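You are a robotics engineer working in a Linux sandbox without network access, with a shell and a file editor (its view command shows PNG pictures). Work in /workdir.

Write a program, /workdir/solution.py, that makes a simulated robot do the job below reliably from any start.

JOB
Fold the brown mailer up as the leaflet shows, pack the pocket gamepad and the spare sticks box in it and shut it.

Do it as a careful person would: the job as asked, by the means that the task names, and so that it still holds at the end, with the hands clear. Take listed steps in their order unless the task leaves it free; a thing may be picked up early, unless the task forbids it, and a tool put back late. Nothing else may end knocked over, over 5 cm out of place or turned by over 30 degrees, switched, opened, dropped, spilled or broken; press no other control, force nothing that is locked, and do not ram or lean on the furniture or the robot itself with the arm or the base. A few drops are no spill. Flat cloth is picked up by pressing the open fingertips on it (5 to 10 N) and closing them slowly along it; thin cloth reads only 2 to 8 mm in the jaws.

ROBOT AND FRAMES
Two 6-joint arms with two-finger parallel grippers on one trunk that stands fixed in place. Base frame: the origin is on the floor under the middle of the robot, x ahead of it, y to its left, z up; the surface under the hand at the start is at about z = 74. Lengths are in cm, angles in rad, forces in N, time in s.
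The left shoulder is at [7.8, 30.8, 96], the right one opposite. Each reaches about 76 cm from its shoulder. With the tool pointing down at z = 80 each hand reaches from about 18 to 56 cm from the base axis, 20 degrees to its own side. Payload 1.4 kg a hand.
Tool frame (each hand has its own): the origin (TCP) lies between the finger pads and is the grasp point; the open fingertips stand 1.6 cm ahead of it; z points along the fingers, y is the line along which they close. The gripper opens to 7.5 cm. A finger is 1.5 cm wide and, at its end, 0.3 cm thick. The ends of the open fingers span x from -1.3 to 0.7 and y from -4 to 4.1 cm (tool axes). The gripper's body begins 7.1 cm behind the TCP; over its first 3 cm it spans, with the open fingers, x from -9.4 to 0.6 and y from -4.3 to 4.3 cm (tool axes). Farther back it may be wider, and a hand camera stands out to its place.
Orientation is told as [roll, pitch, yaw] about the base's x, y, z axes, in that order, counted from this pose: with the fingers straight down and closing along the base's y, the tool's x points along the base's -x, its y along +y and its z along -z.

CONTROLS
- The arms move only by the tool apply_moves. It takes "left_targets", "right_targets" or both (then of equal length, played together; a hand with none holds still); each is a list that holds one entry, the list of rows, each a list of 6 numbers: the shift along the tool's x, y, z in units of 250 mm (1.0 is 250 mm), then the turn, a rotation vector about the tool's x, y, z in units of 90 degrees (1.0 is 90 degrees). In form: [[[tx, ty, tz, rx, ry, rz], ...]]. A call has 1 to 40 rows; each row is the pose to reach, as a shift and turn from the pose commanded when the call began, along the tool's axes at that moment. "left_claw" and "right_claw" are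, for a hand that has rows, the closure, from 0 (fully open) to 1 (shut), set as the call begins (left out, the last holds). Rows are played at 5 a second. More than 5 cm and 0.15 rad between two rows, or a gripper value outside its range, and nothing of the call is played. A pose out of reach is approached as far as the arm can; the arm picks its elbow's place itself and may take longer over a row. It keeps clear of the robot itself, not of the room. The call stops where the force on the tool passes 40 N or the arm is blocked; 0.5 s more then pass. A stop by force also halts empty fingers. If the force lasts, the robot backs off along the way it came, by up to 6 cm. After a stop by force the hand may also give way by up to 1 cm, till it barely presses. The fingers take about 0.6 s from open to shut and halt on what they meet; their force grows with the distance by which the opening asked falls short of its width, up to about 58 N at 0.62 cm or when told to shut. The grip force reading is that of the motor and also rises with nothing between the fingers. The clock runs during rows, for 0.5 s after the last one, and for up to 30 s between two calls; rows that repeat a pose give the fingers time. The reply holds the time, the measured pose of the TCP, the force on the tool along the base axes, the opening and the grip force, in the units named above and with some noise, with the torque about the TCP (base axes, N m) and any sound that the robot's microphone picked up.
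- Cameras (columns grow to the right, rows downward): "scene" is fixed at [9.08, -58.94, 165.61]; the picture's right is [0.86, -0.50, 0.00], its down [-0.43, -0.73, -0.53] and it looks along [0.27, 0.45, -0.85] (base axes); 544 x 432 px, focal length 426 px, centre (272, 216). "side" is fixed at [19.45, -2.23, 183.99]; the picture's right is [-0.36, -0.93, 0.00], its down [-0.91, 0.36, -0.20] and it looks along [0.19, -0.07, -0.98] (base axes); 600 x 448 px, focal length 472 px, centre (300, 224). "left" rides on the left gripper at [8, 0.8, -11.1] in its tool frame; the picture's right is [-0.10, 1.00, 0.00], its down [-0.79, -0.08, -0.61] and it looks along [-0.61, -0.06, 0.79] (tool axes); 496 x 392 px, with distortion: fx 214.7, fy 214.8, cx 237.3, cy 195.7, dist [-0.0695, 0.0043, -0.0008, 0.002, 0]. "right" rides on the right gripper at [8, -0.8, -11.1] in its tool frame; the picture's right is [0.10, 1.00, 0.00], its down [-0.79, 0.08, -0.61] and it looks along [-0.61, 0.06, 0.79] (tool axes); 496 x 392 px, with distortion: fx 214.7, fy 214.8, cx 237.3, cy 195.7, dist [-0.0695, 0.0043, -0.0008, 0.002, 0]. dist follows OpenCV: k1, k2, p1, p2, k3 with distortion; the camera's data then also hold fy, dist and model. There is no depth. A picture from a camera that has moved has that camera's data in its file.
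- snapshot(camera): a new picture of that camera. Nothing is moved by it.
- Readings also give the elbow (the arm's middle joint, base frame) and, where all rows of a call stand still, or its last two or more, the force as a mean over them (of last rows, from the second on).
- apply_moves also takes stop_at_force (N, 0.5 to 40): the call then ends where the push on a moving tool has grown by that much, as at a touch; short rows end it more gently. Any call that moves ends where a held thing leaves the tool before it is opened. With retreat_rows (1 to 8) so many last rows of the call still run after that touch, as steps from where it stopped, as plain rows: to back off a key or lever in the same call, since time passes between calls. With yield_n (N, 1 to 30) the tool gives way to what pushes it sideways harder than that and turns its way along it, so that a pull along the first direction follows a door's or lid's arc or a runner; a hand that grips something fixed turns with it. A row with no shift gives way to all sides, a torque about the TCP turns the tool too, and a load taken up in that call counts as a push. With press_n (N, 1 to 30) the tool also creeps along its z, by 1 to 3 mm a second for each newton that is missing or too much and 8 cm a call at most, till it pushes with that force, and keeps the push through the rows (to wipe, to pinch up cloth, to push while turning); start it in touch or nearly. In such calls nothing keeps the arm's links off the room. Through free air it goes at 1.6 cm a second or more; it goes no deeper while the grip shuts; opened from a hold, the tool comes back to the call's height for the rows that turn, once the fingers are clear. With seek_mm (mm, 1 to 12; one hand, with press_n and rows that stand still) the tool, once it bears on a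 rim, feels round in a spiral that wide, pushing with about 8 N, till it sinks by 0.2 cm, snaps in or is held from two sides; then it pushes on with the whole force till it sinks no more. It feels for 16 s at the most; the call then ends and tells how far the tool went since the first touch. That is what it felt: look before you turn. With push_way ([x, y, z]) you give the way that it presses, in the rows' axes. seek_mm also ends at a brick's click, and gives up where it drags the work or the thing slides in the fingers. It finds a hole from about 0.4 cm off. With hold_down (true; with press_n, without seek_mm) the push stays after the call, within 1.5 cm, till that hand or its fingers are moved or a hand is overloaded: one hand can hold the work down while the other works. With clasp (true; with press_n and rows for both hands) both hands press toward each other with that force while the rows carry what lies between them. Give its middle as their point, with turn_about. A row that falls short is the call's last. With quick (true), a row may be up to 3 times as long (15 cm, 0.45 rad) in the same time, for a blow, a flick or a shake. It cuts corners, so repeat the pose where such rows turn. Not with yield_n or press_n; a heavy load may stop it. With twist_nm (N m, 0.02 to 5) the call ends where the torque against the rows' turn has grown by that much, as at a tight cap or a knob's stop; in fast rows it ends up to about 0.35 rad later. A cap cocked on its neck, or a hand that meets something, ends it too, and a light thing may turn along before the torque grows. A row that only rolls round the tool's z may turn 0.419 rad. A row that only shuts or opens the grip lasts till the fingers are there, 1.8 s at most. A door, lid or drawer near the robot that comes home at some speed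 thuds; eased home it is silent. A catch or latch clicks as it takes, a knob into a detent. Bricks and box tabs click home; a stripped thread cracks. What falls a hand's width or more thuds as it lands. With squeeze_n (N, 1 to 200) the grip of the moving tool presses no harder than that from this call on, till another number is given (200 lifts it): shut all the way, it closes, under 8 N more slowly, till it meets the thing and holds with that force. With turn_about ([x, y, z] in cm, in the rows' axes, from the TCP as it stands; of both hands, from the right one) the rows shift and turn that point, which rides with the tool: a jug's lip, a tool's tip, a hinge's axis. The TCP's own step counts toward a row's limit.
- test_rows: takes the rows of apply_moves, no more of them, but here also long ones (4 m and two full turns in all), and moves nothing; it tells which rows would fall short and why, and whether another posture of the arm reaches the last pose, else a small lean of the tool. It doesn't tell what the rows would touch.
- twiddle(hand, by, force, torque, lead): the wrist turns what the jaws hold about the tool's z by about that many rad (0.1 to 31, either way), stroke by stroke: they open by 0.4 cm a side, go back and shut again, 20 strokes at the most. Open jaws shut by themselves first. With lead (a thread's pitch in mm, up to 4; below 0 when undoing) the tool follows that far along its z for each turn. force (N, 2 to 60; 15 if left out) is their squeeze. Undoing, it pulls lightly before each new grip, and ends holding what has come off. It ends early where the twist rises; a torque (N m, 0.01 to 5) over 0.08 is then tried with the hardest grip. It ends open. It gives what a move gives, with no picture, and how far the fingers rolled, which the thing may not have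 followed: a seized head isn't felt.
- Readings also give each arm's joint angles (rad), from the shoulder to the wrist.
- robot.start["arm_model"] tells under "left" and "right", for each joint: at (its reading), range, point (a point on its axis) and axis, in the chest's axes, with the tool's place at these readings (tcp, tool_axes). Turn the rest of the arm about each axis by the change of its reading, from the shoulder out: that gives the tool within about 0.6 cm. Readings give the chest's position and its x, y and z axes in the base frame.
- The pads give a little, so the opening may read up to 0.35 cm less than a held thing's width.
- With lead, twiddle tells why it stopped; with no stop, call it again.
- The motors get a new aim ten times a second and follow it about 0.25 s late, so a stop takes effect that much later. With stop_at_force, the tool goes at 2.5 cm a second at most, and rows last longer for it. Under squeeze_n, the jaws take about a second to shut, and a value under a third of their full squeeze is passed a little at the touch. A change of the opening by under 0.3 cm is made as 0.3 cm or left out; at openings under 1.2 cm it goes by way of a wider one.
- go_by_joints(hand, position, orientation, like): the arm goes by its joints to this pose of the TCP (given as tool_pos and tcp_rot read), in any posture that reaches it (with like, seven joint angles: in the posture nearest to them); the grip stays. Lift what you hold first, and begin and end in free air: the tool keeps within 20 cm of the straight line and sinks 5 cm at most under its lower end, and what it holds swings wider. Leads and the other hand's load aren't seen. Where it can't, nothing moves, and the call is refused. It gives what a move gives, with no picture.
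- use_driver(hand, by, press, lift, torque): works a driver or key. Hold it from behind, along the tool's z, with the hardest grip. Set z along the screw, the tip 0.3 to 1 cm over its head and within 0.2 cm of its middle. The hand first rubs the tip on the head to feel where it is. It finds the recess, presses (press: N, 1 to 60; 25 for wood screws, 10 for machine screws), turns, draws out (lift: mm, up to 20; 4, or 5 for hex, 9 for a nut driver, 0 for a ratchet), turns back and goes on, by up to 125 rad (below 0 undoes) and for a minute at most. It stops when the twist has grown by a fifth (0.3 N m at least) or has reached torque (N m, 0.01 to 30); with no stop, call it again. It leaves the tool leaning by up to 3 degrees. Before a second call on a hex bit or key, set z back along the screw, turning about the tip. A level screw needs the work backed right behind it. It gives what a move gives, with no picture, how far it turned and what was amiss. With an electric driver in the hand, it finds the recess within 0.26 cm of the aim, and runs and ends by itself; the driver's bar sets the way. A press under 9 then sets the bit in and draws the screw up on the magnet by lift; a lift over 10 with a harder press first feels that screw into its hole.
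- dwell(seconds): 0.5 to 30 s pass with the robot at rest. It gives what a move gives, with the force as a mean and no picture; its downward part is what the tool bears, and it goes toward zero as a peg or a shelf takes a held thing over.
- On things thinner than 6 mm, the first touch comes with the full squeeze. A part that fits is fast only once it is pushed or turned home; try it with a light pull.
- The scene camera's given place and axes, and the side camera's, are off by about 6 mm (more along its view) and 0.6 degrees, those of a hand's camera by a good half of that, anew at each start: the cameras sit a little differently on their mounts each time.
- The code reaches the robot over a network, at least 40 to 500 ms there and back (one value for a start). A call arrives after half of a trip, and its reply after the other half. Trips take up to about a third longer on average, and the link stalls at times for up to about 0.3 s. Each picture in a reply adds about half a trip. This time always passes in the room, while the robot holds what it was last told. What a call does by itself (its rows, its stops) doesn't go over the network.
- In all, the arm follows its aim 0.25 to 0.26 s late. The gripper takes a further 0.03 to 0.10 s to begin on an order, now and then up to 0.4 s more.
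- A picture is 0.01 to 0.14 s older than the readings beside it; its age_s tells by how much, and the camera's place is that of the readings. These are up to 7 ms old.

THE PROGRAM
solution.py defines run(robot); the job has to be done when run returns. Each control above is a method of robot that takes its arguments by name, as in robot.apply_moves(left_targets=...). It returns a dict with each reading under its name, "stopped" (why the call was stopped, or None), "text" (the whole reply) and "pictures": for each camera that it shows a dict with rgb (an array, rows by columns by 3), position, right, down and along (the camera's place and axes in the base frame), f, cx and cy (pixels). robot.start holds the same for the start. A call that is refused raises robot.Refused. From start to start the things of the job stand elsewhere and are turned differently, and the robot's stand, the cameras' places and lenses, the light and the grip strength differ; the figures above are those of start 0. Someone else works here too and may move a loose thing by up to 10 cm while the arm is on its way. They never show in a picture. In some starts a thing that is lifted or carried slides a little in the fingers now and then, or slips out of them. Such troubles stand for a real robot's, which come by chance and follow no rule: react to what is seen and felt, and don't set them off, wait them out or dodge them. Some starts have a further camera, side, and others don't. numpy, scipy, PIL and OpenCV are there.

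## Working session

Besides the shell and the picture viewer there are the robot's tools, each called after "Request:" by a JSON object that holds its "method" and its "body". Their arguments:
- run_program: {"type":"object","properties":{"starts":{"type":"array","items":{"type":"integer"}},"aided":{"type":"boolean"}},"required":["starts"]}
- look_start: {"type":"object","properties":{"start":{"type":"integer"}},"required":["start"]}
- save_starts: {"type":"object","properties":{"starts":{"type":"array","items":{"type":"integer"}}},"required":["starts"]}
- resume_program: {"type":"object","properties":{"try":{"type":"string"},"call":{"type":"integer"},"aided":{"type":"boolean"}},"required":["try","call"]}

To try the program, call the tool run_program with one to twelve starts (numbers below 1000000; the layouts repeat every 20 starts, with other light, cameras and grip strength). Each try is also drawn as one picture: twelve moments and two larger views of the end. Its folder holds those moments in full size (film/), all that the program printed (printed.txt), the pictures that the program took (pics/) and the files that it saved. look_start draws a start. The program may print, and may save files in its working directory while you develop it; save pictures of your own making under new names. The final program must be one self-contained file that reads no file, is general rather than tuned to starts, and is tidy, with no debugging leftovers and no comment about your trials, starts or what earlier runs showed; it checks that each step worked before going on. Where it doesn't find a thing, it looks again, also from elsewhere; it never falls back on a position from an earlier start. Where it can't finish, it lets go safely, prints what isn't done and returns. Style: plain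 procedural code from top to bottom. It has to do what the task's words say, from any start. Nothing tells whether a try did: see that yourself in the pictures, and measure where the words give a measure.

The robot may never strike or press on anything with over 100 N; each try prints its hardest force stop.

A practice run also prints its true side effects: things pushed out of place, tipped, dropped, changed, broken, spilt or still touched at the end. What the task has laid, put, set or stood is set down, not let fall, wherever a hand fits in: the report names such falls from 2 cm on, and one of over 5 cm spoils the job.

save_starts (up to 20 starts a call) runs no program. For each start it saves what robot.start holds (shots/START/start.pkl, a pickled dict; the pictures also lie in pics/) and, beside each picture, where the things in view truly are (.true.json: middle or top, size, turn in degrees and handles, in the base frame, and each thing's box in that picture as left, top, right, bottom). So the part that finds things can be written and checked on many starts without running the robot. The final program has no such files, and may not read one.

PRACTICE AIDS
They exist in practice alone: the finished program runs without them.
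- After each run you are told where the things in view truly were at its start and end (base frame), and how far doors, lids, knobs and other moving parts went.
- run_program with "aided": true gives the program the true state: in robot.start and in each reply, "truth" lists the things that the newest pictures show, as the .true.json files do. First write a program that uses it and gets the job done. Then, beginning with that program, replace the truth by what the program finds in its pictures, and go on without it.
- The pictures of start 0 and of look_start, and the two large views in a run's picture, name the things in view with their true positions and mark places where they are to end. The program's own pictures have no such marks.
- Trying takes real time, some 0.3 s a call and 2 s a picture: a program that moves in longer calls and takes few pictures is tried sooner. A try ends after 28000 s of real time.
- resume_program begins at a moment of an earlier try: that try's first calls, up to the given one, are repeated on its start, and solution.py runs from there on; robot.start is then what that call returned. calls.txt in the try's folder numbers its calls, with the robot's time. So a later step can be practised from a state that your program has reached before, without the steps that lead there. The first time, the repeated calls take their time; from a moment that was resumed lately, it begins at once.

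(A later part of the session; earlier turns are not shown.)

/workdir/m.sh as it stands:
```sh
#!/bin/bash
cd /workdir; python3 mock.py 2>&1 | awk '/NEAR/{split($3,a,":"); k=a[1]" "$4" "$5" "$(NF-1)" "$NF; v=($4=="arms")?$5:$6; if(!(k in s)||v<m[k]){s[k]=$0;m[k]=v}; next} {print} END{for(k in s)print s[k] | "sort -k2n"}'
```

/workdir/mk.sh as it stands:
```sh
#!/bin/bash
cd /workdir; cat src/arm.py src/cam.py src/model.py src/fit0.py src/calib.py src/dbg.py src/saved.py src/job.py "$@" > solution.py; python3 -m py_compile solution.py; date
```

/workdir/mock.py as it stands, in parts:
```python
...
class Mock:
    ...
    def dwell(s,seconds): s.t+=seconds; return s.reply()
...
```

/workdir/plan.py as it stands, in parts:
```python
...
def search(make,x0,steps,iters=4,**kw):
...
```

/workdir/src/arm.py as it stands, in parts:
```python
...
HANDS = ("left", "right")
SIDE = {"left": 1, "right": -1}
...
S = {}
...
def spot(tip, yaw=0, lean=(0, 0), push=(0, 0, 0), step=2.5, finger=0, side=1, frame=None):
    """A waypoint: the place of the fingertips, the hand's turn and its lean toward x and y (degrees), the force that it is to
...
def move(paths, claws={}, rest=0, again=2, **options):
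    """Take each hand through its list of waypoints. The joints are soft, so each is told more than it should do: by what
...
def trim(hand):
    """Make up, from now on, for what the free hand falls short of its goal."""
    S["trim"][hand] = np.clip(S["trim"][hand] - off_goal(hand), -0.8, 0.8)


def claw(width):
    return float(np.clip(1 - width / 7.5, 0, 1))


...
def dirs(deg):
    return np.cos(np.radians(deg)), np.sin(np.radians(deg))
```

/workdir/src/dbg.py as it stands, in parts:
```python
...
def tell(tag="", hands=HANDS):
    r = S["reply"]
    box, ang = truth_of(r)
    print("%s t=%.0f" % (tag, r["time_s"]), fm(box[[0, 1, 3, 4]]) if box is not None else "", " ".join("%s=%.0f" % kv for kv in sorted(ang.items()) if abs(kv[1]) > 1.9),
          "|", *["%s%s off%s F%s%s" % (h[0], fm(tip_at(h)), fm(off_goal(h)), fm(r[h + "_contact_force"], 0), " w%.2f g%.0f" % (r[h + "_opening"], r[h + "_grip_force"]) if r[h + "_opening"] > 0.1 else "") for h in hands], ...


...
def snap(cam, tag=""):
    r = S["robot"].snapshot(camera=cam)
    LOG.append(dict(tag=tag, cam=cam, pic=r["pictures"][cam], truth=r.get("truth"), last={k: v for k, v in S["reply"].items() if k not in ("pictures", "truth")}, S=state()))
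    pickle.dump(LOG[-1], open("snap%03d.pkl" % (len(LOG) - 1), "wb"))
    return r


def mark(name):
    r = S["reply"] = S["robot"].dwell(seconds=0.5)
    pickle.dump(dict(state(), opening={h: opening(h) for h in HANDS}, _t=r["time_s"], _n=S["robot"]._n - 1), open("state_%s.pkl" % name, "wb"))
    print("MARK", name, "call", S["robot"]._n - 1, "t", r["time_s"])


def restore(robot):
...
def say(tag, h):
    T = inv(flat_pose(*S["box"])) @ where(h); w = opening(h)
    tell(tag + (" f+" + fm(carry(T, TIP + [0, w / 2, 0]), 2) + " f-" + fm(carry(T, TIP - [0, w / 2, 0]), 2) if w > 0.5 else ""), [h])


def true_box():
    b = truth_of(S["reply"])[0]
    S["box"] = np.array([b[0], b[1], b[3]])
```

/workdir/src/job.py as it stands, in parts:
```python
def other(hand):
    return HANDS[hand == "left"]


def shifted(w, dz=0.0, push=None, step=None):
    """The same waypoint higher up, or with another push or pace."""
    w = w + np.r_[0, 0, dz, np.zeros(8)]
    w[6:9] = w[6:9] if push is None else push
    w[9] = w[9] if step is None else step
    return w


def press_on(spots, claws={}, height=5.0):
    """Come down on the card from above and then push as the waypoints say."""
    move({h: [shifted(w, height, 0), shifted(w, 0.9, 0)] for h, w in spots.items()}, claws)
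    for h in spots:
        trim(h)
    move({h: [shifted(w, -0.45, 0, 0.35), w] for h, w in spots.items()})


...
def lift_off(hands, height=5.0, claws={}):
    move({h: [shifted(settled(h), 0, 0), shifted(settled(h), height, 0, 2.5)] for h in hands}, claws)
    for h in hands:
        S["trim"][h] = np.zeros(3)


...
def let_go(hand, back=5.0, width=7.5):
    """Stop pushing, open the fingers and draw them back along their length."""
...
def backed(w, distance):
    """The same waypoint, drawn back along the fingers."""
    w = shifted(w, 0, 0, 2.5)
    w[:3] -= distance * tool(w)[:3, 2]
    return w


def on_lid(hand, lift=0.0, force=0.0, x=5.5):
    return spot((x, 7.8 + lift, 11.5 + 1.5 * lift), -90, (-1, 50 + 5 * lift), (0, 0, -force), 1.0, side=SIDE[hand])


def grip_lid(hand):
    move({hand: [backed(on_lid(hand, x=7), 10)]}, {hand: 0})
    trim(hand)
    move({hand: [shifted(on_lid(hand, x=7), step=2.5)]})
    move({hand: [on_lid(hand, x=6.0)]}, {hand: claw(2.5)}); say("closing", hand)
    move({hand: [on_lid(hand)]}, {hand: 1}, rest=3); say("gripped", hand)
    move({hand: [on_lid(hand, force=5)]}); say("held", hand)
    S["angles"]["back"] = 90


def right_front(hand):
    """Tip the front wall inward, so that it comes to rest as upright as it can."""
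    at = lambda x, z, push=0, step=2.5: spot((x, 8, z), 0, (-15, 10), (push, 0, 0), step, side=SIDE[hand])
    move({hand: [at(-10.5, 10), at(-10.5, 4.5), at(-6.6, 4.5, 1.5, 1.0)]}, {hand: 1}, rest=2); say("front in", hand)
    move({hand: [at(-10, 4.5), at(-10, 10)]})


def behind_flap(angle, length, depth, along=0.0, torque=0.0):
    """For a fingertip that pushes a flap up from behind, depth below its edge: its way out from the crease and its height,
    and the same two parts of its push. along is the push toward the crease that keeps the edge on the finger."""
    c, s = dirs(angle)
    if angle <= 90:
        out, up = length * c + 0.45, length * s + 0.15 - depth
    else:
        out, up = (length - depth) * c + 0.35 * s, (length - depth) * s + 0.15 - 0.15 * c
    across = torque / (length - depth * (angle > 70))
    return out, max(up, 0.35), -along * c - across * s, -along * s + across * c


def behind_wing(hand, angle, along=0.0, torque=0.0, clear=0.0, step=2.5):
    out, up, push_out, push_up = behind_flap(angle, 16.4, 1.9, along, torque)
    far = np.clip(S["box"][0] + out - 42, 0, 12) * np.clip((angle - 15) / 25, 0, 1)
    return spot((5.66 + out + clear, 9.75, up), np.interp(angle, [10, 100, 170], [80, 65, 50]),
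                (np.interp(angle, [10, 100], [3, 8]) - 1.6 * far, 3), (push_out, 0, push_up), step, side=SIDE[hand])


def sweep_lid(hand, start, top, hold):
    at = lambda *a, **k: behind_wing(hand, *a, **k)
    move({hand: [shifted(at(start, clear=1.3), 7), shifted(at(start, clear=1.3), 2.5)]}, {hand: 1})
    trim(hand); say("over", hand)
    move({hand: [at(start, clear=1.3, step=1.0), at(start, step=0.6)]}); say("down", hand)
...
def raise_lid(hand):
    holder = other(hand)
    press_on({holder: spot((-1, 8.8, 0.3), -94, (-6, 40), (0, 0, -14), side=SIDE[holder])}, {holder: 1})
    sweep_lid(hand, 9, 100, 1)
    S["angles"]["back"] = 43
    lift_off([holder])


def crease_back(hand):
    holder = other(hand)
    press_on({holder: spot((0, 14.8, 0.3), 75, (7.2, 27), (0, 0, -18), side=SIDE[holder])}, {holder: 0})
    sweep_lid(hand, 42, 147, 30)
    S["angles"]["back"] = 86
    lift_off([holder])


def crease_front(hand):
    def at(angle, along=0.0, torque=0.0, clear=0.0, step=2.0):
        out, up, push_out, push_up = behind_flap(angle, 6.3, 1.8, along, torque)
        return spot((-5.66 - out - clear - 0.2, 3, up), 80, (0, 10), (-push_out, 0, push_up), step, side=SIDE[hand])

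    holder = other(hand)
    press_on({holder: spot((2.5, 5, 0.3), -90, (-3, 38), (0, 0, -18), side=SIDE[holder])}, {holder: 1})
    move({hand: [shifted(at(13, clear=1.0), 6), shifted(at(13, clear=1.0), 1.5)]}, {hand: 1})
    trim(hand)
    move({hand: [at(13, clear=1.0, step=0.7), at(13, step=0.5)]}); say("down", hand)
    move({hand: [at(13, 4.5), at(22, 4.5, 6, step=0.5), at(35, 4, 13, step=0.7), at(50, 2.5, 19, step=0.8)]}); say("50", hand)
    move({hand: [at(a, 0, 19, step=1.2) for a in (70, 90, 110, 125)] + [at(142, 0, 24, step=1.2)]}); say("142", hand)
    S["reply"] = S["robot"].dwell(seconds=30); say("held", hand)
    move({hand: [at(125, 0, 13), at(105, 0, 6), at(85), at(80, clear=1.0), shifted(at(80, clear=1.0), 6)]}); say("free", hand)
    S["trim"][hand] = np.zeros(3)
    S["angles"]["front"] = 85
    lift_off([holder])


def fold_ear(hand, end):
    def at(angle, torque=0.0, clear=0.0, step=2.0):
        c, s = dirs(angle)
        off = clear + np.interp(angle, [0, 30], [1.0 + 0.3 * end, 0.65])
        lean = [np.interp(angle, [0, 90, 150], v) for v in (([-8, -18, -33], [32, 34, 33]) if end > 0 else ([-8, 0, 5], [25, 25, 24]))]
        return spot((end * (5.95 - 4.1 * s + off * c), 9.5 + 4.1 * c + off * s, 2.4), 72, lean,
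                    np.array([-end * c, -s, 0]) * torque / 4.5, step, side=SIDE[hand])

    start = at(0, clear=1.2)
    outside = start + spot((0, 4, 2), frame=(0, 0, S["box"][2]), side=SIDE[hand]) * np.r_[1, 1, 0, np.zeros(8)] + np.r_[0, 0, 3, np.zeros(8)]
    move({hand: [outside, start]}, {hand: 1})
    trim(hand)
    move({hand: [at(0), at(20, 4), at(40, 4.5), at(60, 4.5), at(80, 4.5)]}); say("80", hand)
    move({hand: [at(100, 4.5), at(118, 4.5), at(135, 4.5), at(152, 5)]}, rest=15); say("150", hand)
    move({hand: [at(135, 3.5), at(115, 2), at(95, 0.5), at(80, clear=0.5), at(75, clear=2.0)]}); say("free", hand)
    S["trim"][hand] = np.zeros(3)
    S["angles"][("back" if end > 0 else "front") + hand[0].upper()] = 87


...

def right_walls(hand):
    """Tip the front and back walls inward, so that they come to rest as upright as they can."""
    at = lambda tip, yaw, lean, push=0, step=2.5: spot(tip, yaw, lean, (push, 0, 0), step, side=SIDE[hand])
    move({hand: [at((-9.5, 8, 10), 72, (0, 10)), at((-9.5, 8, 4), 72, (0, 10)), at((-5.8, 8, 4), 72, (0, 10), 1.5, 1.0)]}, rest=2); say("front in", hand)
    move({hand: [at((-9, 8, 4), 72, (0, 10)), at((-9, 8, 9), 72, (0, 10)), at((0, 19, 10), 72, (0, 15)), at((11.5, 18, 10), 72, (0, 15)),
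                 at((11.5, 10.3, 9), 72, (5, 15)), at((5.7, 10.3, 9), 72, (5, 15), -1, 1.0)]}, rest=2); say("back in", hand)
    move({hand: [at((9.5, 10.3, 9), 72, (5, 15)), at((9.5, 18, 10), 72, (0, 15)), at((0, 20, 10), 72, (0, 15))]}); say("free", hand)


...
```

```bash
cd /workdir && cat src/cam.py src/model.py src/fit0.py src/calib.py src/dbg.py
```

```text
def cam_pose(pic):
    u, _, vt = np.linalg.svd(np.array([pic["right"], pic["down"], pic["along"]]).T)
    return pose(pic["position"], u @ vt)


def project(pic, pts):
    """Pixels of points given in the camera's own frame."""
    z = np.maximum(pts[..., 2], 0.5)
    x, y = pts[..., 0] / z, pts[..., 1] / z
    if "dist" in pic:
        k1, k2, p1, p2, k3 = pic["dist"]
        r2 = np.minimum(x * x + y * y, 4.0)
        g = 1 + r2 * (k1 + r2 * (k2 + r2 * k3))
        x, y = x * g + 2 * p1 * x * y + p2 * (r2 + 2 * x * x), y * g + p1 * (r2 + 2 * y * y) + 2 * p2 * x * y
    return np.stack([pic["f"] * x + pic["cx"], pic.get("fy", pic["f"]) * y + pic["cy"]], -1)


def rays(pic, uv):
    K = np.array([[pic["f"], 0, pic["cx"]], [0, pic.get("fy", pic["f"]), pic["cy"]], [0, 0, 1]])
    xy = cv2.undistortPoints(np.asarray(uv, float).reshape(-1, 1, 2), K, np.array(pic.get("dist", np.zeros(5)), float))
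    return np.c_[xy[:, 0], np.ones(len(xy))]


# The mailer's own frame: origin under the middle of its floor, x toward the lid, y to the left, z up.
CARD = 0.3


def make_panels():
    """name: (parent, a point on the crease, the way out from the crease, outline in the flat blank)."""
    P = {"floor": (None, (0, 0), (1, 0), [(-5.66, -9.82), (5.66, -9.82), (5.66, 9.82), (-5.66, 9.82)])}
    for n, e in (("front", -1), ("back", 1)):
        P[n] = ("floor", (5.66 * e, 0), (e, 0), [(5.66 * e, -9.5), (11.95 * e, -9.5), (11.95 * e, 9.5), (5.66 * e, 9.5)])
    P["lid"] = ("back", (11.95, 0), (1, 0), [(11.95, -8.67), (22.95, -8.67), (22.95, 8.67), (11.95, 8.67)])
    half = [(22.95, 8.2), (26.5, 8.2), (27.55, 7.92), (28.32, 7.15), (28.6, 6.1)]
    P["tuck"] = ("lid", (22.95, 0), (1, 0), half + [(x, -y) for x, y in half[::-1]])
    for n, s in (("L", 1), ("R", -1)):
        for wall, e in (("front", -1), ("back", 1)):
            ear = [(6.0, 9.5), (6.0, 14.3), (6.4, 14.7), (10.1, 14.7), (11.5, 12.3), (11.7, 9.5)]
            P[wall + n] = (wall, (0, 9.5 * s), (0, s), [(x * e, y * s) for x, y in ear])
        for kind, parent, y0, y1, x0, x1 in (("outer", "floor", 9.82, 16.13, 5.8, 5.8), ("top", "outer" + n, 16.13, 16.8, 5.4, 5.35),
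                                             ("inner", "top" + n, 16.8, 22.9, 5.35, 5.05)):
            P[kind + n] = (parent, (0, y0 * s), (0, s), [(-x0, y0 * s), (-x1, y1 * s), (x1, y1 * s), (x0, y0 * s)])
        wing = [(12.25, 8.67), (12.45, 9.6), (12.9, 10.6), (14.3, 12.25), (16.9, 14.1), (20.3, 14.1), (22.2, 8.67)]
        P["wing" + n] = ("lid", (0, 8.67 * s), (0, s), [(x, y * s) for x, y in wing])
    return P


PANELS = make_panels()
CREASES = [n for n in PANELS if n != "floor"]


def frames(angles):
    """Where each panel of the flat blank goes with the creases at these angles (degrees)."""
    F = {"floor": np.eye(4)}
    for n in CREASES:
        parent, at, out, _ = PANELS[n]
        R = expm(np.array([out[1], -out[0], 0.0]) * np.radians(angles.get(n, 0.0)))
        p = np.array([at[0], at[1], CARD / 2])
        F[n] = F[parent] @ pose(p - R @ p, R)
    return F


def make_edges(gap=0.6):
    """Points along the cut edges: panel, place in the flat blank, and the way out of the card."""
    rows = []
    for k, (n, (_, _, _, outline)) in enumerate(PANELS.items()):
        pts = np.array(outline, float)
        lines = [(a, b, pts.mean(0), 1) for a, b in zip(pts[:-1], pts[1:])]
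        if n == "floor":
            lines = [(np.array([1.9 * e, y * s]), np.array([4.05 * e, y * s]), np.array([3 * e, 9.17 * s]), -1)
                     for e in (1, -1) for s in (1, -1) for y in (8.93,)]
        elif n in ("back", "lid") or n[:3] == "top":
            lines = []
        elif n == "front":
            arc = [np.array([-11.95 + 1.1 * np.cos(a), 1.1 * np.sin(a)]) for a in np.radians([-75, -37, 0, 37, 75])]
            lines = [(np.array([-11.95, 1.3 * s]), np.array([-11.95, 9.4 * s]), pts.mean(0), 1) for s in (1, -1)]
            lines += [(a, b, np.array([-11.95, 0]), -1) for a, b in zip(arc[:-1], arc[1:])]
        elif n[:5] == "outer":
            lines = [lines[0], lines[2]]
        elif n[:5] == "inner":
            y = pts[1, 1]
            lines = [lines[0], lines[2]] + [(np.array([a, y]), np.array([b, y]), pts.mean(0), 1) for a, b in ((-5, -4.2), (-1.7, 1.7), (4.2, 5))]
        for a, b, middle, sign in lines:
            count = max(1, int(round(np.linalg.norm(b - a) / gap)))
            out = np.array([b[1] - a[1], a[0] - b[0]]) / np.linalg.norm(b - a)
            out *= sign * np.sign(out @ (a - middle))
            rows += [[k, *(a + (b - a) * (i + 0.5) / count), *out] for i in range(count)]
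    return np.array(rows)


EDGES = make_edges()


def sample(img, uv):
    uv = uv.astype(np.float32) - np.float32(0.5)
    return cv2.remap(img, uv[..., 0], uv[..., 1], cv2.INTER_LINEAR, borderMode=cv2.BORDER_REPLICATE)


def flat_fit(pic, CB, reaches=(25, 18, 12, 8, 5, 3, 2, 2)):
    im = cv2.GaussianBlur(pic["rgb"].astype(np.float32), (0, 0), 0.7)
    red = im[..., 0]
    warm = np.clip((np.log((red + 8) / (im[..., 2] + 8)) - 0.15) / 0.25, 0, 1) * np.clip((red - 45) / 30, 0, 1)
    blue = np.clip((np.log((im[..., 2] + 8) / (red + 8)) - 0.1) / 0.2, 0, 1)
    H, W = red.shape
    P = np.c_[EDGES[:, 1:3], np.full(len(EDGES), CARD)]
    N = np.c_[EDGES[:, 3:5], np.zeros(len(EDGES))]
    Tg = np.cross(N, [0, 0, 1])
    for reach in reaches:
        Q = carry(CB, P)
        uv = project(pic, Q)
        t = project(pic, carry(CB, P + 0.1 * Tg)) - uv
        n = np.c_[t[:, 1], -t[:, 0]] / (np.linalg.norm(t, axis=1)[:, None] + 1e-9)
        n *= np.sign(np.sum(n * (project(pic, carry(CB, P + 0.1 * N)) - uv), 1))[:, None]
        d = np.arange(-reach - 4, reach + 4.01, 0.5)
        line = uv[:, None] + d[None, :, None] * n[:, None]
        r, w, b = sample(red, line), sample(warm, line), sample(blue, line)
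        g = (r[:, 7:-9] - r[:, 9:-7]) / (r[:, 4:-12] + 20) * w[:, 3:-13]
        if reach > 4:
            g = g * np.maximum(b[:, 16:], b[:, 12:-4])
        d = d[8:-8]
        k = np.argmax(g * np.exp(-0.5 * (d / reach) ** 2), 1)
        i = np.arange(len(k))
        k1 = np.clip(k, 1, len(d) - 2)
        den = g[i, k1 - 1] - 2 * g[i, k1] + g[i, k1 + 1]
        off = d[k1] + 0.25 * np.clip((g[i, k1 - 1] - g[i, k1 + 1]) / np.minimum(den, -1e-6), -2, 2)
        ok = (g[i, k] > 0.06) & (uv[:, 0] > 3) & (uv[:, 0] < W - 3) & (uv[:, 1] > 3) & (uv[:, 1] < H - 3) & (Q[:, 2] > 3)
        J = np.stack([np.sum((project(pic, Q + 1e-3 * dq) - uv) * n, 1) / 1e-3 for dq in
                      [np.eye(3)[j] for j in range(3)] + [np.cross(np.eye(3)[j], Q) for j in range(3)]], 1)
        x = np.zeros(6)
        for _ in range(6):
            e = off - J @ x
            wt = ok / (1 + (e / max(0.5, reach / 4)) ** 2)
            A = J.T @ (wt[:, None] * J) + np.diag([1, 1, 1, 100, 100, 100]) * reach ** 2 / 4
            x = np.linalg.solve(A, J.T @ (wt * off))
        CB = pose(x[:3], expm(x[3:])) @ CB
    e = off - J @ x
    return CB, ok & (np.abs(e) < 1), e, uv


def tip_pixel(gray, guess):
    x0, y0 = int(guess[0]) - 16, int(guess[1]) - 16
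    g = cv2.resize(gray[y0:y0 + 36, x0:x0 + 32].astype(np.float32), None, fx=6, fy=6, interpolation=cv2.INTER_CUBIC)
    dark, bright = np.percentile(g, 3), np.median(g[:24])
    _, labels, stats, _ = cv2.connectedComponentsWithStats((g < (dark + bright) / 2).astype(np.uint8))
    ys, xs = np.nonzero(labels == 1 + np.argmax(stats[1:, 4]))
    return np.array([x0 + (xs[ys <= ys.min() + 6].mean() + 0.5) / 6, y0 + ys.min() / 6])


def camera_mount(hand, views):
    """The camera's pose on the tool, from where the open fingertips show in its pictures."""
    M = np.mean([inv(fk(hand, v["q"])[0]) @ cam_pose(v["pic"]) for v in views], 0)
    M[:3, :3] = square(M[:3, :3])
    gray = np.max([v["pic"]["rgb"].max(-1) for v in views], 0)
    A, b = np.zeros((3, 3)), np.zeros(3)
    for tip in ([0.58, 3.93, 1.6], [0.58, -3.93, 1.6]):
        d = M[:3, :3] @ rays(views[0]["pic"], tip_pixel(gray, project(views[0]["pic"], carry(inv(M), tip))))[0]
        across = np.eye(3) - np.outer(d, d) / (d @ d)
        A, b = A + across, b + across @ tip
    return pose(np.linalg.solve(A, b), M[:3, :3])


def calibrate(views, box):
    """Fit both arms' errors and the blank's place to what the hand cameras saw of the flat blank."""
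    mounts = {h: camera_mount(h, views[h]) for h in HANDS}
    n = len(ERROR_MEAN)

    def misfit(z):
        out = []
        for k, h in enumerate(HANDS):
            p = ERROR_MEAN + ERROR_SPREAD * z[k * n:k * n + n]
            M = mounts[h] @ pose(p[27:30], expm(np.radians(p[24:27])))
            for v in views[h]:
                D = inv(true_pose(h, v["q"], v["lean"], p)) @ flat_pose(*(box + z[-3:])) @ inv(v["seen"]) @ inv(M)
                out.append(np.r_[(carry(D, TIP) - TIP) / 0.06, np.degrees(rotvec(D[:3, :3])) / 0.13])
        return np.concatenate(out)

    z = np.zeros(2 * n + 3)
    prior = np.diag(np.r_[np.ones(2 * n), [0.01] * 3])
    for _ in range(3):
        e = misfit(z)
        J = np.stack([(misfit(z + 0.01 * d) - e) / 0.01 for d in np.eye(len(z))], 1)
        z = z - np.linalg.solve(J.T @ J + prior, J.T @ e + prior @ z)
    S["mount"] = {}
    for k, h in enumerate(HANDS):
        p = S["errors"][h] = ERROR_MEAN + ERROR_SPREAD * z[k * n:k * n + n]
        S["mount"][h] = mounts[h] @ pose(p[27:30], expm(np.radians(p[24:27])))
        start_from_here(h)
    S["box"] = box + z[-3:]
    return misfit(z).reshape(-1, 6)


import pickle, base64, zlib
np.set_printoptions(precision=2, suppress=True, linewidth=200)
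LOG = []
SHORT = {"front wall": "front", "back wall": "back", "lid": "lid", "tuck flap": "tuck"}
for _n, _k in (("left", "L"), ("right", "R")):
    SHORT.update({_n + " " + a: b + _k for a, b in {"front ear": "front", "back ear": "back", "outer wall": "outer", "wall top": "top", "inner wall": "inner", "lid wing": "wing"}.items()})


def truth_of(r):
    ang, box = {}, None
    for t in r.get("truth") or []:
        if t["name"] == "brown mailer":
            box = np.r_[t["centre"], t["yaw"] + 90, t["tilt"]]
        elif t["name"][13:] in SHORT and "now" in t:
            ang[SHORT[t["name"][13:]]] = t["now"]
    return box, ang


def tell(tag="", hands=HANDS):
    r = S["reply"]
    box, ang = truth_of(r)
    print("%s t=%.0f" % (tag, r["time_s"]), fm(box[[0, 1, 3, 4]]) if box is not None else "", " ".join("%s=%.0f" % kv for kv in sorted(ang.items()) if abs(kv[1]) > 1.9),
          "|", *["%s%s off%s F%s%s" % (h[0], fm(tip_at(h)), fm(off_goal(h)), fm(r[h + "_contact_force"], 0), " w%.2f g%.0f" % (r[h + "_opening"], r[h + "_grip_force"]) if r[h + "_opening"] > 0.1 else "") for h in hands], *[l for l in r["text"].split("\n") if "sound" in l or "click" in l or "heard" in l])


def state():
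    return {k: v for k, v in S.items() if k not in ("robot", "reply")}


def snap(cam, tag=""):
    r = S["robot"].snapshot(camera=cam)
    LOG.append(dict(tag=tag, cam=cam, pic=r["pictures"][cam], truth=r.get("truth"), last={k: v for k, v in S["reply"].items() if k not in ("pictures", "truth")}, S=state()))
    pickle.dump(LOG[-1], open("snap%03d.pkl" % (len(LOG) - 1), "wb"))
    return r


def mark(name):
    r = S["reply"] = S["robot"].dwell(seconds=0.5)
    pickle.dump(dict(state(), opening={h: opening(h) for h in HANDS}, _t=r["time_s"], _n=S["robot"]._n - 1), open("state_%s.pkl" % name, "wb"))
    print("MARK", name, "call", S["robot"]._n - 1, "t", r["time_s"])


def restore(robot):
    S.update(pickle.loads(zlib.decompress(base64.b64decode(SAVED))))
    S.update(robot=robot, reply=robot.start)
    S.setdefault("trim", {h: np.zeros(3) for h in HANDS})
    if "time_s" not in robot.start:
        S["reply"] = robot.dwell(seconds=0.5)
    if np.shape(S["box"]) == (4, 4):
        B = S["box"]
        S["box"] = np.array([B[0, 3], B[1, 3], np.degrees(np.arctan2(B[1, 0], B[0, 0]))])
        for h in HANDS:
            keep = {k: S[k][h] for k in ("told", "aim", "way")}
            start_from_here(h)
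            for k in keep:
                S[k][h] = keep[k]


def ang(name):
    return truth_of(S["reply"])[1].get(name, 75.0)


def fm(v, n=1):
    return "(" + ",".join("%.*f" % (n, x) for x in v) + ")"


def say(tag, h):
    T = inv(flat_pose(*S["box"])) @ where(h); w = opening(h)
    tell(tag + (" f+" + fm(carry(T, TIP + [0, w / 2, 0]), 2) + " f-" + fm(carry(T, TIP - [0, w / 2, 0]), 2) if w > 0.5 else ""), [h])


def true_box():
    b = truth_of(S["reply"])[0]
    S["box"] = np.array([b[0], b[1], b[3]])
```

```bash
cd /workdir && for f in src/e4.py src/e11.py src/e12.py src/e15.py src/e16.py st.py mock.py mont.py; do echo "#### $f"; cat $f; done
```

```text
#### src/e4.py


def run(robot):
    begin(robot)
    b = truth_of(robot.start)[0]
    box = np.array([b[0], b[1], b[3]])
    B = flat_pose(*box)
    views = {h: [] for h in HANDS}
    for h in HANDS:
        jump(h, tool((25, 40 * SIDE[h], 92)))
    for h in HANDS:
        s = SIDE[h]
        for p, yaw, pitch, roll in [((2, 6, 12), 0, 0, 0), ((0, 6, 8), -80, -25, 0), ((3, 12, 7), -30, 15, -25), ((-3, 0, 8), -50, 5, 25), ((10, 3, 7), -20, -30, -20), ((-4, 12, 6), 20, 0, -30)]:
            T = B @ tool((p[0], p[1] * s, p[2]), yaw * s, pitch, roll * s)
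            jump(h, T)
            send({h: [S["told"][h]]}, {})
            pic = snap(h, "cal")["pictures"][h]
            seen, ok, e, _ = flat_fit(pic, inv(cam_pose(pic)) @ B, (35, 30, 25, 18, 12, 8, 5, 3, 2, 2, 2))
            views[h].append(dict(q=joints(h), lean=leaning(h), pic=pic, seen=seen, lag=joints(h) - S["told"][h]))
            print(ok.sum(), np.degrees(views[h][-1]["lag"]))
        jump(h, tool((28, 25 * s, 88)))
    print(calibrate(views, box))
    print(S["errors"], S["box"], S["mount"])
    mark("cal")
    B = S["box"]
    # tracking test and touch heights
    for h in HANDS:
        s = SIDE[h]
        move({h: [B @ tool((0, 5 * s, 5))]}, {h: 1})
        tell("free")
        for p in [(2, 5, 5), (2, 7, 5), (2, 7, 3), (0, 7, 3), (0, 6.5, 3), (0, 6.5, 1.5)]:
            move({h: [B @ tool((p[0], p[1] * s, p[2]))]})
            print(p, off_goal(h), np.degrees(joints(h) - S["aim"][h]))
        for z in (0.9, 0.6, 0.3, 0, -0.3, -0.8, -1.5):
            move({h: [B @ tool((0, 6.5 * s, z))]}, rest=1)
            print(z, carry(inv(B) @ where(h), TIP), S["reply"][h + "_contact_force"])
        snap(h, "touch")
        move({h: [B @ tool((0, 6.5 * s, 3)), B @ tool((0, 20 * s, 10))]})
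    mark("touched")
#### src/e11.py


def look(tag):
    snap("scene"); S["reply"] = S["robot"].dwell(seconds=0.5); tell(tag)


def run(robot):
    restore(robot)
    move({"right": [spot((6, 16, 12), 80, side=-1)]}, {"right": 1})
    raise_lid("right")
    move({"right": [spot((6, 20, 16), 70, side=-1), spot((0, 18, 8), -60, side=-1)]})
    look("up")
    mark("up")
    if ang("back") < 35:
        return
    true_box()
    slide(np.array([36.5, -1, 0]))
    look("slid"); true_box()
    move({"left": [spot((0, 20, 10), -60)]})
    mark("slid")
    print(crack_wall("right", -1, 5, 42))
    move({"right": [spot((-2, 18, 14), -60, side=-1), spot((2, 20, 17), 70, side=-1)]}, {"right": 1})
    look("front"); true_box()
    mark("front")
    crease_back("right")
    look("end")
    mark("back")
#### src/e12.py


def look(tag):
    snap("scene"); S["reply"] = S["robot"].dwell(seconds=0.5); tell(tag)


def run(robot):
    restore(robot)
    S["angles"] = dict(back=41, front=14)
    move({"right": [spot((-2, 24, 12), 0, (0, 15), side=-1)], "left": [spot((-1, 20, 9), 0)]})
    print(crack("left", (-1, 22.9), (0, 1), 46, -10))
    move({"right": [spot((-1, 20, 9), 0, side=-1)], "left": [spot((-2, 24, 12), 0, (0, 15))]})
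    print(crack("right", (-1, 22.9), (0, 1), 46, -10))
    move({"right": [spot((-2, 16, 12), 0, side=-1), spot((-5, 16, 12), 75, side=-1)], "left": [spot((0, 16, 12), -90, (0, 30))]})
    look("sides"); true_box()
    mark("sides")
    crease_front("right")
    move({"right": [spot((-2, 18, 14), 70, side=-1), spot((2, 20, 17), 70, side=-1)], "left": [spot((0, 18, 12), 0, (0, 10)), spot((0, 17, 9), 75, (9, 30))]}, {"right": 1})
    look("front"); true_box()
    mark("front")
    crease_back("right")
    move({"right": [spot((8, 19, 17), 70, (0, 10), side=-1), spot((6, 21, 9), 72, (-10, 30), side=-1)], "left": [spot((-1, 22, 10), 0, (-5, 15)), spot((0, 16, 10), -90, (-4, 31))]}, {"left": 1})
    look("back"); true_box()
    mark("back")
    fold_ears("right")
    look("ears"); true_box()
    move({"left": [spot((-2, 22, 12), 0, (-10, 10)), spot((4, 21, 9), 72, (-10, 30))],
          "right": [spot((-2, 22, 12), 0, (-10, 10), side=-1), spot((0, 16, 10), -90, (-4, 31), side=-1)]})
    fold_ears("left")
    move({"right": [spot((-2, 20, 12), -90, (-4, 20), side=-1)], "left": [spot((-2, 22, 10), 0, (-5, 6))]})
    look("ears"); true_box()
    mark("ears")
    roll_side("left")
    move({"right": [spot((-2, 20, 12), -90, (-4, 20), side=-1)], "left": [spot((-2, 20, 12), 0, (-20, 10))]})
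    look("side"); true_box()
    mark("side")
#### src/e15.py


def look(tag):
    snap("scene"); S["reply"] = S["robot"].dwell(seconds=0.5); tell(tag)


def run(robot):
    restore(robot)
    lift_off(["right"], 9)
    move({"left": [spot((3, 22, 15), 0, (-10, 20)), spot((7, 19, 19), -90, (-4, 45))],
          "right": [spot((-2, 22, 12), 0, (-10, 10), side=-1), spot((-1, 22, 8), 0, (-10, 20), side=-1)]})
    true_box()
    grip_lid("left"); true_box()
    mark("held")
    roll_side("right")
    mark("pinched")
    if ang("topR") > 80:
        let_go("right", 7, 3.0); say("free", "right")
        let_go("left", 10)
        move({"right": [spot((-2, 22, 12), 0, (-20, 10), side=-1)]})
        look("side"); true_box()
        mark("side")
#### src/e16.py


def txt():
    print([l for l in S["reply"]["text"].split("\n") if not l.startswith(("left_", "right_", "chest", "time", "stops so")) and "joints allow" not in l])


def run(robot):
    restore(robot)
    hand = "right"
    at = lambda y, z, push=0: spot((-1.2, y, z), 0, (-23, 0), (0, 0, -push), 1.0, side=-1)
    move({hand: [shifted(at(15, 10), step=2.5), at(9.35, 8)]}, {hand: 1}); snap(hand); txt()
    trim(hand)
    move({hand: [at(9.35, 7.3), shifted(at(9.35, 6.6), step=0.4)]}); say("touch", hand); txt()
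    for f in (6, 12, 20):
        move({hand: [at(9.35, 6.6, f)]}, rest=2); say("press", hand); txt()
    move({hand: [at(9.35, 6.6), at(9.35, 9)]}, rest=2); say("up", hand); txt()
    S["reply"] = robot.dwell(seconds=5); say("later", hand)
    mark("pressed")
#### st.py
import sys,glob,pickle,zlib,base64
run=sys.argv[1].split('_')
d=glob.glob(f'/workdir/runs/{int(run[0]):03d}_*'+('start'+run[1] if len(run)>1 else ''))[0]
b=open(d+f'/state_{sys.argv[2]}.pkl','rb').read()
s=pickle.loads(b); print(d,'call',s['_n'],'t',s['_t'])
open('/workdir/src/saved.py','w').write('\n\nSAVED = "%s"\n'%base64.b64encode(zlib.compress(b)).decode())
#### mock.py
import sys; sys.path.insert(0,'/workdir'); import plan
import os,pickle,numpy as np,io,contextlib,inspect
import solution as P
from solution import *
os.makedirs('/tmp/mk',exist_ok=True); os.chdir('/tmp/mk')
ideal={h:[] for h in HANDS}
_jf=P.joints_for
def jf(h,T,q0=None):
    q,m=_jf(h,T,q0)
    if sys._getframe(1).f_code.co_name in('move','jump'): ideal[h].append(true_pose(h,q)), ideal[h].append(q)
    return q,m
P.joints_for=jf
_tf=lambda h,q:true_pose(h,q)
class Mock:
    class Refused(Exception): pass
    def __init__(s):
        s.r0=pickle.load(open('/workdir/shots/12/start.pkl','rb')); s._n=1; s.t=0
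        if hasattr(P,'SAVED'): S.update(pickle.loads(zlib.decompress(base64.b64decode(SAVED))))
        s.q={h:S['told'][h].copy() for h in HANDS}; s.open={h:7.5 if S.get('opening') is None else S['opening'][h] for h in HANDS}; s.trace=[]; s.real=[]
        s.now={h:_jf(h,tool(S['goal'][h]),S['aim'][h])[0] for h in HANDS}
        s.start=s.reply()
    def box(s): return S['box']
    def extra(s):
        st=[f for f in inspect.stack(0) if f.filename.endswith('solution.py') and f.function not in ('send','move','<listcomp>')]
        return dict(box=np.array(s.box()),angles=dict(S.get('angles',{})),who='<'.join('%s:%d'%(f.function,f.lineno) for f in st[:2]),pushing={h:np.linalg.norm(S['goal'][h][6:9])>0 or s.was[h] for h in HANDS})
    def reply(s):
        s.was={h:np.linalg.norm(S['goal'][h][6:9])>0 for h in HANDS}
        r=dict(s.r0); r.update(time_s=s.t,text='',truth=[dict(name='brown mailer',centre=[*s.box()[:2],74],yaw=s.box()[2]-90,tilt=0)]); s._n+=1; s.t+=0.3
        for h in HANDS: r[h+'_joint angles']=np.insert(s.now[h],2,0); r[h+'_opening']=s.open[h]
        return r
    def flush(s,ex):
        n=max(len(v) for v in ideal.values())//2
        for i in range(n):
            for h in HANDS:
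                if 2*i<len(ideal[h]): s.now[h]=ideal[h][2*i+1]
            s.real.append((s._n,dict(s.now),dict(s.open),ex))
        for h in HANDS: ideal[h].clear()
    def apply_moves(s,**a):
        rows={}; ex=s.extra()
        for h in HANDS:
            if h+'_claw' in a: s.open[h]=7.5*(1-a[h+"_claw"]) if a.get("squeeze_n",200)>100 or a[h+"_claw"]<1 else getattr(P,"MOCK_W",7.0)
            if h+'_targets' in a:
                T0=fk(h,s.q[h])[0]; rows[h]=[]; q=s.q[h]
                for r in a[h+'_targets'][0]:
                    q,m=ik(h,T0@pose(np.array(r[:3])*25,expm(np.array(r[3:])*np.pi/2)),q); rows[h].append(q)
        for i in range(len(next(iter(rows.values())))):
            for h in rows: s.q[h]=rows[h][i]
            s.t+=0.2; s.trace.append((s._n,dict(s.q),dict(s.open),ex))
        s.t+=0.5; s.flush(ex)
        return s.reply()
    def go_by_joints(s,hand,position,orientation,like):
        ex=s.extra(); s.q[hand]=np.array(like)[JOINTS]; s.t+=1.5; s.trace.append((s._n,dict(s.q),dict(s.open),ex)); s.flush(ex); return s.reply()
    def dwell(s,seconds): s.t+=seconds; return s.reply()
    def snapshot(s,camera): return s.reply()
m=Mock()
buf=io.StringIO()
try:
    with contextlib.redirect_stdout(buf): P.run(m)
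except Exception:
    print(buf.getvalue()[-300:]); raise
print('mock ok: time %.0f calls %d'%(m.t,m._n))
import geo,lib0
lib0.S.update(S); cards={}; bad={}
def note(key,d,*w):
    if d<bad.get(key,(9,))[0]: bad[key]=(round(float(d),1),*map(str,w))
for n,q,op,ex in m.trace:
    n=(n,ex['who']); C={h:geo.cloud(h,q[h],op[h]) for h in HANDS}
    for h in HANDS:
        d,k=geo.trunk_gap(C[h])
        if d<1.4: note((n,h+' trunk'),d,k)
    d,a,b=geo.arm_gap(C['left'],C['right'])
    if d<2: note((n,'cmd arms'),d,a,b)
for n,q,op,ex in m.real:
    n=(n,ex['who']); T={h:true_pose(h,q[h]) for h in HANDS}; C={h:geo.cloud(h,q[h],op[h],T[h]) for h in HANDS}
    key=(tuple(ex['box']),tuple(sorted(ex['angles'].items())))
    if key not in cards: lib0.S['box']=ex['box']; cards[key]=plan.card(ex['angles'])
    for h in HANDS:
        A=C[h]; z=carry(inv(T[h]),A[0])[:,2]; k=z<-1.2
        if ex['angles']:
            if ex['pushing'][h]: k=z<-4
            d,a,b=geo.arm_gap((A[0][k],A[1][k]),cards[key])
            if d<0.7: note((n,h+' card'),d,a,b)
        k=z<-3; i=np.argmin(A[0][k,2])
        if A[0][k,2][i]<75.3: note((n,h+' table'),A[0][k,2][i]-74,A[1][k][i])
    d,a,b=geo.arm_gap(C['left'],C['right'])
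    if d<2: note((n,'arms'),d,a,b)
for k,v in sorted(bad.items()): print('  NEAR',*k[0],k[1],*v)
#### mont.py
import sys,pickle,glob,cv2,numpy as np
def load(run):
    run=str(run).split('_'); d=glob.glob(f'/workdir/runs/{int(run[0]):03d}_*'+('start'+run[1] if len(run)>1 else ''))[0]
    return [pickle.load(open(f,'rb')) for f in sorted(glob.glob(d+'/**/snap*.pkl',recursive=True))]
def mont(ims,cols,out='/workdir/t/a.png',size=None):
    if size is None: size=(ims[0].shape[1],ims[0].shape[0])
    ims=[cv2.resize(i,size,interpolation=cv2.INTER_CUBIC if size[0]>i.shape[1] else cv2.INTER_AREA) for i in ims]
    while len(ims)%cols: ims.append(np.zeros_like(ims[0]))
    cv2.imwrite(out,np.vstack([np.hstack(ims[i:i+cols]) for i in range(0,len(ims),cols)]))
if __name__=='__main__':
    L=load(sys.argv[1]); cols=int(sys.argv[2]); sc=float(sys.argv[3])
    idx=range(len(L)) if len(sys.argv)<5 else eval('np.r_['+sys.argv[4]+']')
    ims=[]
    for i in idx:
        im=L[i]['pic']['rgb'][:,:,::-1].copy()
        im=(255*(im/255.)**0.8).astype(np.uint8)
        im=cv2.resize(im,(int(496*sc),int(392*sc)),interpolation=cv2.INTER_CUBIC if sc>=1 else cv2.INTER_AREA)
        cv2.putText(im,f"{i} {L[i]['cam'][0]} {L[i]['tag']}",(4,16),0,0.5,(0,255,255),1)
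        ims.append(im)
    mont(ims,cols)
```

View /workdir/start0/pics/000_scene.png

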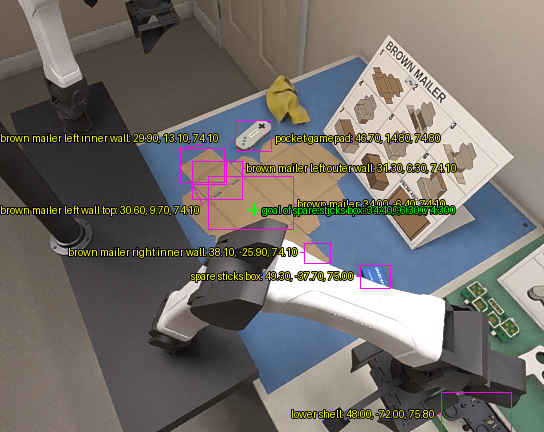

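```bash
cd /workdir && cp src/job.py src/job_old1.py && python3 - <<'EOF'
import re
s=open('src/job.py').read()
# drop unused
def cut(name):
    global s
    m=re.search(r'\n\ndef %s\(.*?(?=\n\n\ndef |\Z)'%name,s,re.S)
    s=s[:m.start()]+s[m.end()+1:]
for n in ('holding','in_box','right_walls','fold_ears','roll_side','grip_lid','right_front'): cut(n)
s=s.replace('''def press_on(spots''','''def beside(hand, like=None):
    """The place high beside the mailer where a hand waits and turns, with the hand turned as in the waypoint like."""
    w = spot((-2, 23, 14), 0, (-8, 15), step=4, side=SIDE[hand])
    if like is not None:
        w[3:6] = like[3], *(0.5 * (like[4:6] + w[4:6]))
    return w


def travel(goals, claws={}):
    """Take free hands to waypoints. A hand that has far to turn does so beside the mailer."""
    paths = {}
    for h, w in goals.items():
        now = S["goal"][h]
        paths[h] = [beside(h, now), beside(h), beside(h, w), w] if abs(now[3] - w[3]) > 35 else [w]
        paths[h] = [shifted(p, 0, 0, 4) for p in paths[h]]
    move(paths, claws)


def press_on(spots''')
s=s.replace('''    holder = other(hand)
    press_on({holder: spot((0, 14.8, 0.3), 75, (7.2, 27), (0, 0, -18), side=SIDE[holder])}, {holder: 0})
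    sweep_lid(hand, 42, 147, 30)''','''    holder = other(hand)
    hold = spot((0, 18, 0.3), -90, (0, 38), (0, 0, -18), side=SIDE[holder])
    travel({holder: shifted(hold, 9), hand: spot((2, 20, 17), 70, side=SIDE[hand])}, {holder: 1, hand: 1})
    press_on({holder: hold})
    sweep_lid(hand, 42, 147, 10)''')
s=s.replace('''    press_on({holder: spot((2.5, 5, 0.3), -90, (-3, 38), (0, 0, -18), side=SIDE[holder])}, {holder: 1})
    move({hand: [shifted(at(13, clear=1.0), 6)''','''    hold = spot((2.5, 5, 0.3), -90, (-3, 38), (0, 0, -18), side=SIDE[holder])
    travel({holder: spot((0, 16, 10), -90, (0, 30), side=SIDE[holder]), hand: spot((-5, 16, 12), 75, side=SIDE[hand])}, {holder: 1, hand: 1})
    press_on({holder: hold})
    move({hand: [shifted(at(13, clear=1.0), 6)''')
s=s.replace('dwell(seconds=30); say("held", hand)','dwell(seconds=10); say("held", hand)')
s=s.replace('''    S["angles"]["front"] = 85
    lift_off([holder])''','''    S["angles"]["front"] = 85
    lift_off([holder], 9)
    move({holder: [spot((0, 16, 10), -90, (0, 30), side=SIDE[holder])], hand: [spot((-5, 17, 13), 72, side=SIDE[hand])]})''')
s=s.replace('''    move({hand: [outside, start]}, {hand: 1})
    trim(hand)''','''    travel({hand: outside}, {hand: 1})
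    move({hand: [start]})
    trim(hand)''')
s=s.replace('''    S["angles"][("back" if end > 0 else "front") + hand[0].upper()] = 87''','''    S["angles"][("back" if end > 0 else "front") + hand[0].upper()] = 87
    move({hand: [spot((-2, 19, 7), 72, (-5, 25), side=SIDE[hand])]})''')
s+='''

def grip_lid(hand):
    """Take the upright lid by its edge: that keeps the mailer in place and its back wall upright."""
    travel({hand: backed(on_lid(hand, x=7), 10), other(hand): beside(other(hand), S["goal"][other(hand)])}, {hand: 0})
    trim(hand)
    move({hand: [shifted(on_lid(hand, x=7), step=2.5)]})
    move({hand: [on_lid(hand, x=6.0)]}, {hand: claw(2.5)})
    move({hand: [on_lid(hand)]}, {hand: 1}, rest=3, squeeze_n=200); say("gripped", hand)
    move({hand: [on_lid(hand, force=5)]}); say("held", hand)
    S["angles"]["back"] = 90


def right_front(hand):
    """Tip the front wall inward, so that it comes to rest as upright as it can."""
    at = lambda x, z, push=0, step=2.5: spot((x, 8, z), 0, (-15, 10), (push, 0, 0), step, side=SIDE[hand])
    travel({hand: at(-10.5, 10)}, {hand: 1})
    move({hand: [at(-10.5, 4.5), at(-6.6, 4.5, 1.5, 1.0)]}, rest=2); say("front in", hand)
    move({hand: [at(-10, 4.5), at(-10, 10), beside(hand)]})


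def roll_side(hand):
    """With the other hand on the lid: raise the side flap, roll its inner wall over the ears and pinch it down."""
    def at(y, z, lean, push=(0, 0), step=1.5, width=0.0):
        return spot((-1.2, y, z), 0, (np.interp(y, [13, 18], [-23, -8]), lean), (0, *push), step, -width / 2, SIDE[hand])

    def raising(angle, width=0.0):
        c, s = dirs(angle)
        r = np.interp(angle, [0, 35, 90], [11.6, 10.0, 9.3])
        return at(9.82 + r * c, 0.3 + r * s, np.interp(angle, [10, 70], [48, 25]), (-0.8 * s, 0.8 * c), width=width)

    def rolling(angle, width=6.0, lean=25):
        c, s = dirs(angle)
        r = np.interp(angle, [110, 160], [3.0, 4.4])
        return at(9.5 + r * c + 0.35 * s, 6.5 + r * s - 0.3 * c, lean, (-8 / r * s, 8 / r * c), width=width)

    holder = other(hand)
    travel({hand: at(25, 8, 40)}, {hand: 1})
    move({hand: [at(25, 4, 48, step=2.5), at(25, 2, 48)], holder: [on_lid(holder), on_lid(holder, 1)]}); tell("tipped")
    trim(hand)
    move({hand: [at(24.5, 1.2, 48), at(21.6, 1.2, 48), raising(12)]}); say("under", hand)
    move({holder: [on_lid(holder), on_lid(holder, 0, 5)], hand: [raising(16), raising(22)]}); tell("down")
    move({hand: [raising(a) for a in (35, 50, 62, 72)]}); say("72", hand)
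    move({hand: [raising(72, 3.0)]}, {hand: claw(3.0)})
    move({hand: [raising(72, 6.0)]}, {hand: claw(6.0)})
    move({hand: [raising(85, 6.0)] + [rolling(a) for a in (112, 135, 157, 178)]}); say("178", hand)
    for angle, width, lean in ((200, 5.1, 17), (222, 4.1, 8), (240, 3.1, 0)):
        move({hand: [rolling(angle, width, lean)]}, {hand: claw(width)}); say("%d" % angle, hand)
    move({hand: [at(9.2, 2.6, 0)]}, {hand: claw(1.8)}); say("1.8", hand)
    move({hand: [at(9.45, 2.4, 0)]}, {hand: 1}, rest=6, squeeze_n=200); say("pinch", hand)
    k = hand[0].upper()
    S["angles"].update({"outer" + k: 90, "top" + k: 90, "inner" + k: 90})
    let_go(hand, 7, 3.0); say("free", hand)


def on_ridge(hand, z=6.6, force=0.0, step=1.0):
    return spot((-1.2, 9.35, z), 0, (-23, 0), (0, 0, -force), step, side=SIDE[hand])


def press_ridge(hand):
    """Press on a side wall's top, till its tabs click into the floor."""
    move({hand: [on_ridge(hand, 8.5, step=2.5)]}, {hand: 1}, rest=1)
    trim(hand)
    move({hand: [on_ridge(hand, 7.3), on_ridge(hand, step=0.4), on_ridge(hand, force=8), on_ridge(hand, force=16)]}, rest=2); say("pressed", hand)
    move({hand: [on_ridge(hand), on_ridge(hand, 9), beside(hand)]})
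'''
open('src/job.py','w').write(s)
EOF
cat > src/e17.py <<'EOF'


def look(tag):
    snap("scene"); S["reply"] = S["robot"].dwell(seconds=0.5); tell(tag); true_box()


def run(robot):
    restore(robot)
    S["angles"] = dict(back=41, front=14)
    crease_front("right")
    look("front"); mark("front")
    crease_back("right")
    look("back"); mark("back")
    grip_lid("left"); true_box()
    fold_ear("right", 1); true_box()
    fold_ear("right", -1)
    let_go("left", 10)
    look("earsR"); mark("earsR")
    grip_lid("right"); true_box()
    fold_ear("left", 1); true_box()
    fold_ear("left", -1)
    right_front("left")
    look("earsL"); mark("earsL")
    roll_side("left"); true_box()
    press_ridge("left")
    let_go("right", 10)
    look("sideL"); mark("sideL")
    grip_lid("left"); true_box()
    roll_side("right"); true_box()
    press_ridge("right")
    let_go("left", 10)
    travel({h: beside(h) for h in HANDS})
    look("sideR"); mark("sideR")
EOF
python3 st.py 34 front && ./mk.sh src/e17.py && ./m.sh
```

```text
/workdir/runs/034_start12 call 38 t 161.5
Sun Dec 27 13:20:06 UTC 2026
mock ok: time 253 calls 131
  NEAR 33 grip_lid:808<run:879 left card 0.2 f2+1 tuck
  NEAR 34 grip_lid:809<run:879 left card 0.0 f1+1 wingL
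  NEAR 36 travel:595<fold_ear:765 left card 0.1 f1+1 wingL
  NEAR 37 fold_ear:766<run:880 left card 0.1 f1+1 wingL
  NEAR 45 fold_ear:769<run:881 right card 0.2 j6 wingR
  NEAR 48 let_go:627<run:882 left card 0.3 f1-1 wingL
  NEAR 57 grip_lid:809<run:884 right card 0.1 f1-1 wingR
  NEAR 59 travel:595<fold_ear:765 right card 0.2 f1-1 wingR
  NEAR 60 fold_ear:766<run:885 right card 0.2 f1-1 wingR
  NEAR 68 fold_ear:769<run:886 left card 0.3 j6 wingL
  NEAR 72 right_front:818<run:887 left trunk 1.2 caml
  NEAR 72 right_front:818<run:887 right card 0.2 f1-1 wingR
  NEAR 79 roll_side:841<run:889 right card 0.1 f1-1 wingR
  NEAR 84 roll_side:846<run:889 left card 0.7 f2+1 wingL
  NEAR 89 roll_side:850<run:889 left card 0.1 f1+1 frontL
  NEAR 92 press_ridge:862<run:890 right card 0.2 f1-1 wingR
  NEAR 93 press_ridge:864<run:890 left trunk 1.1 caml
  NEAR 95 let_go:627<run:891 right card 0.1 f1-1 wingR
  NEAR 108 roll_side:841<run:894 left card 0.1 f1+1 wingL
  NEAR 113 roll_side:846<run:894 right card 0.7 f2-1 wingR
  NEAR 118 roll_side:850<run:894 right card 0.1 f1-1 frontR
  NEAR 121 press_ridge:862<run:895 left card 0.2 f1+1 wingL
  NEAR 124 let_go:627<run:896 left card 0.1 f1+1 wingL
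```

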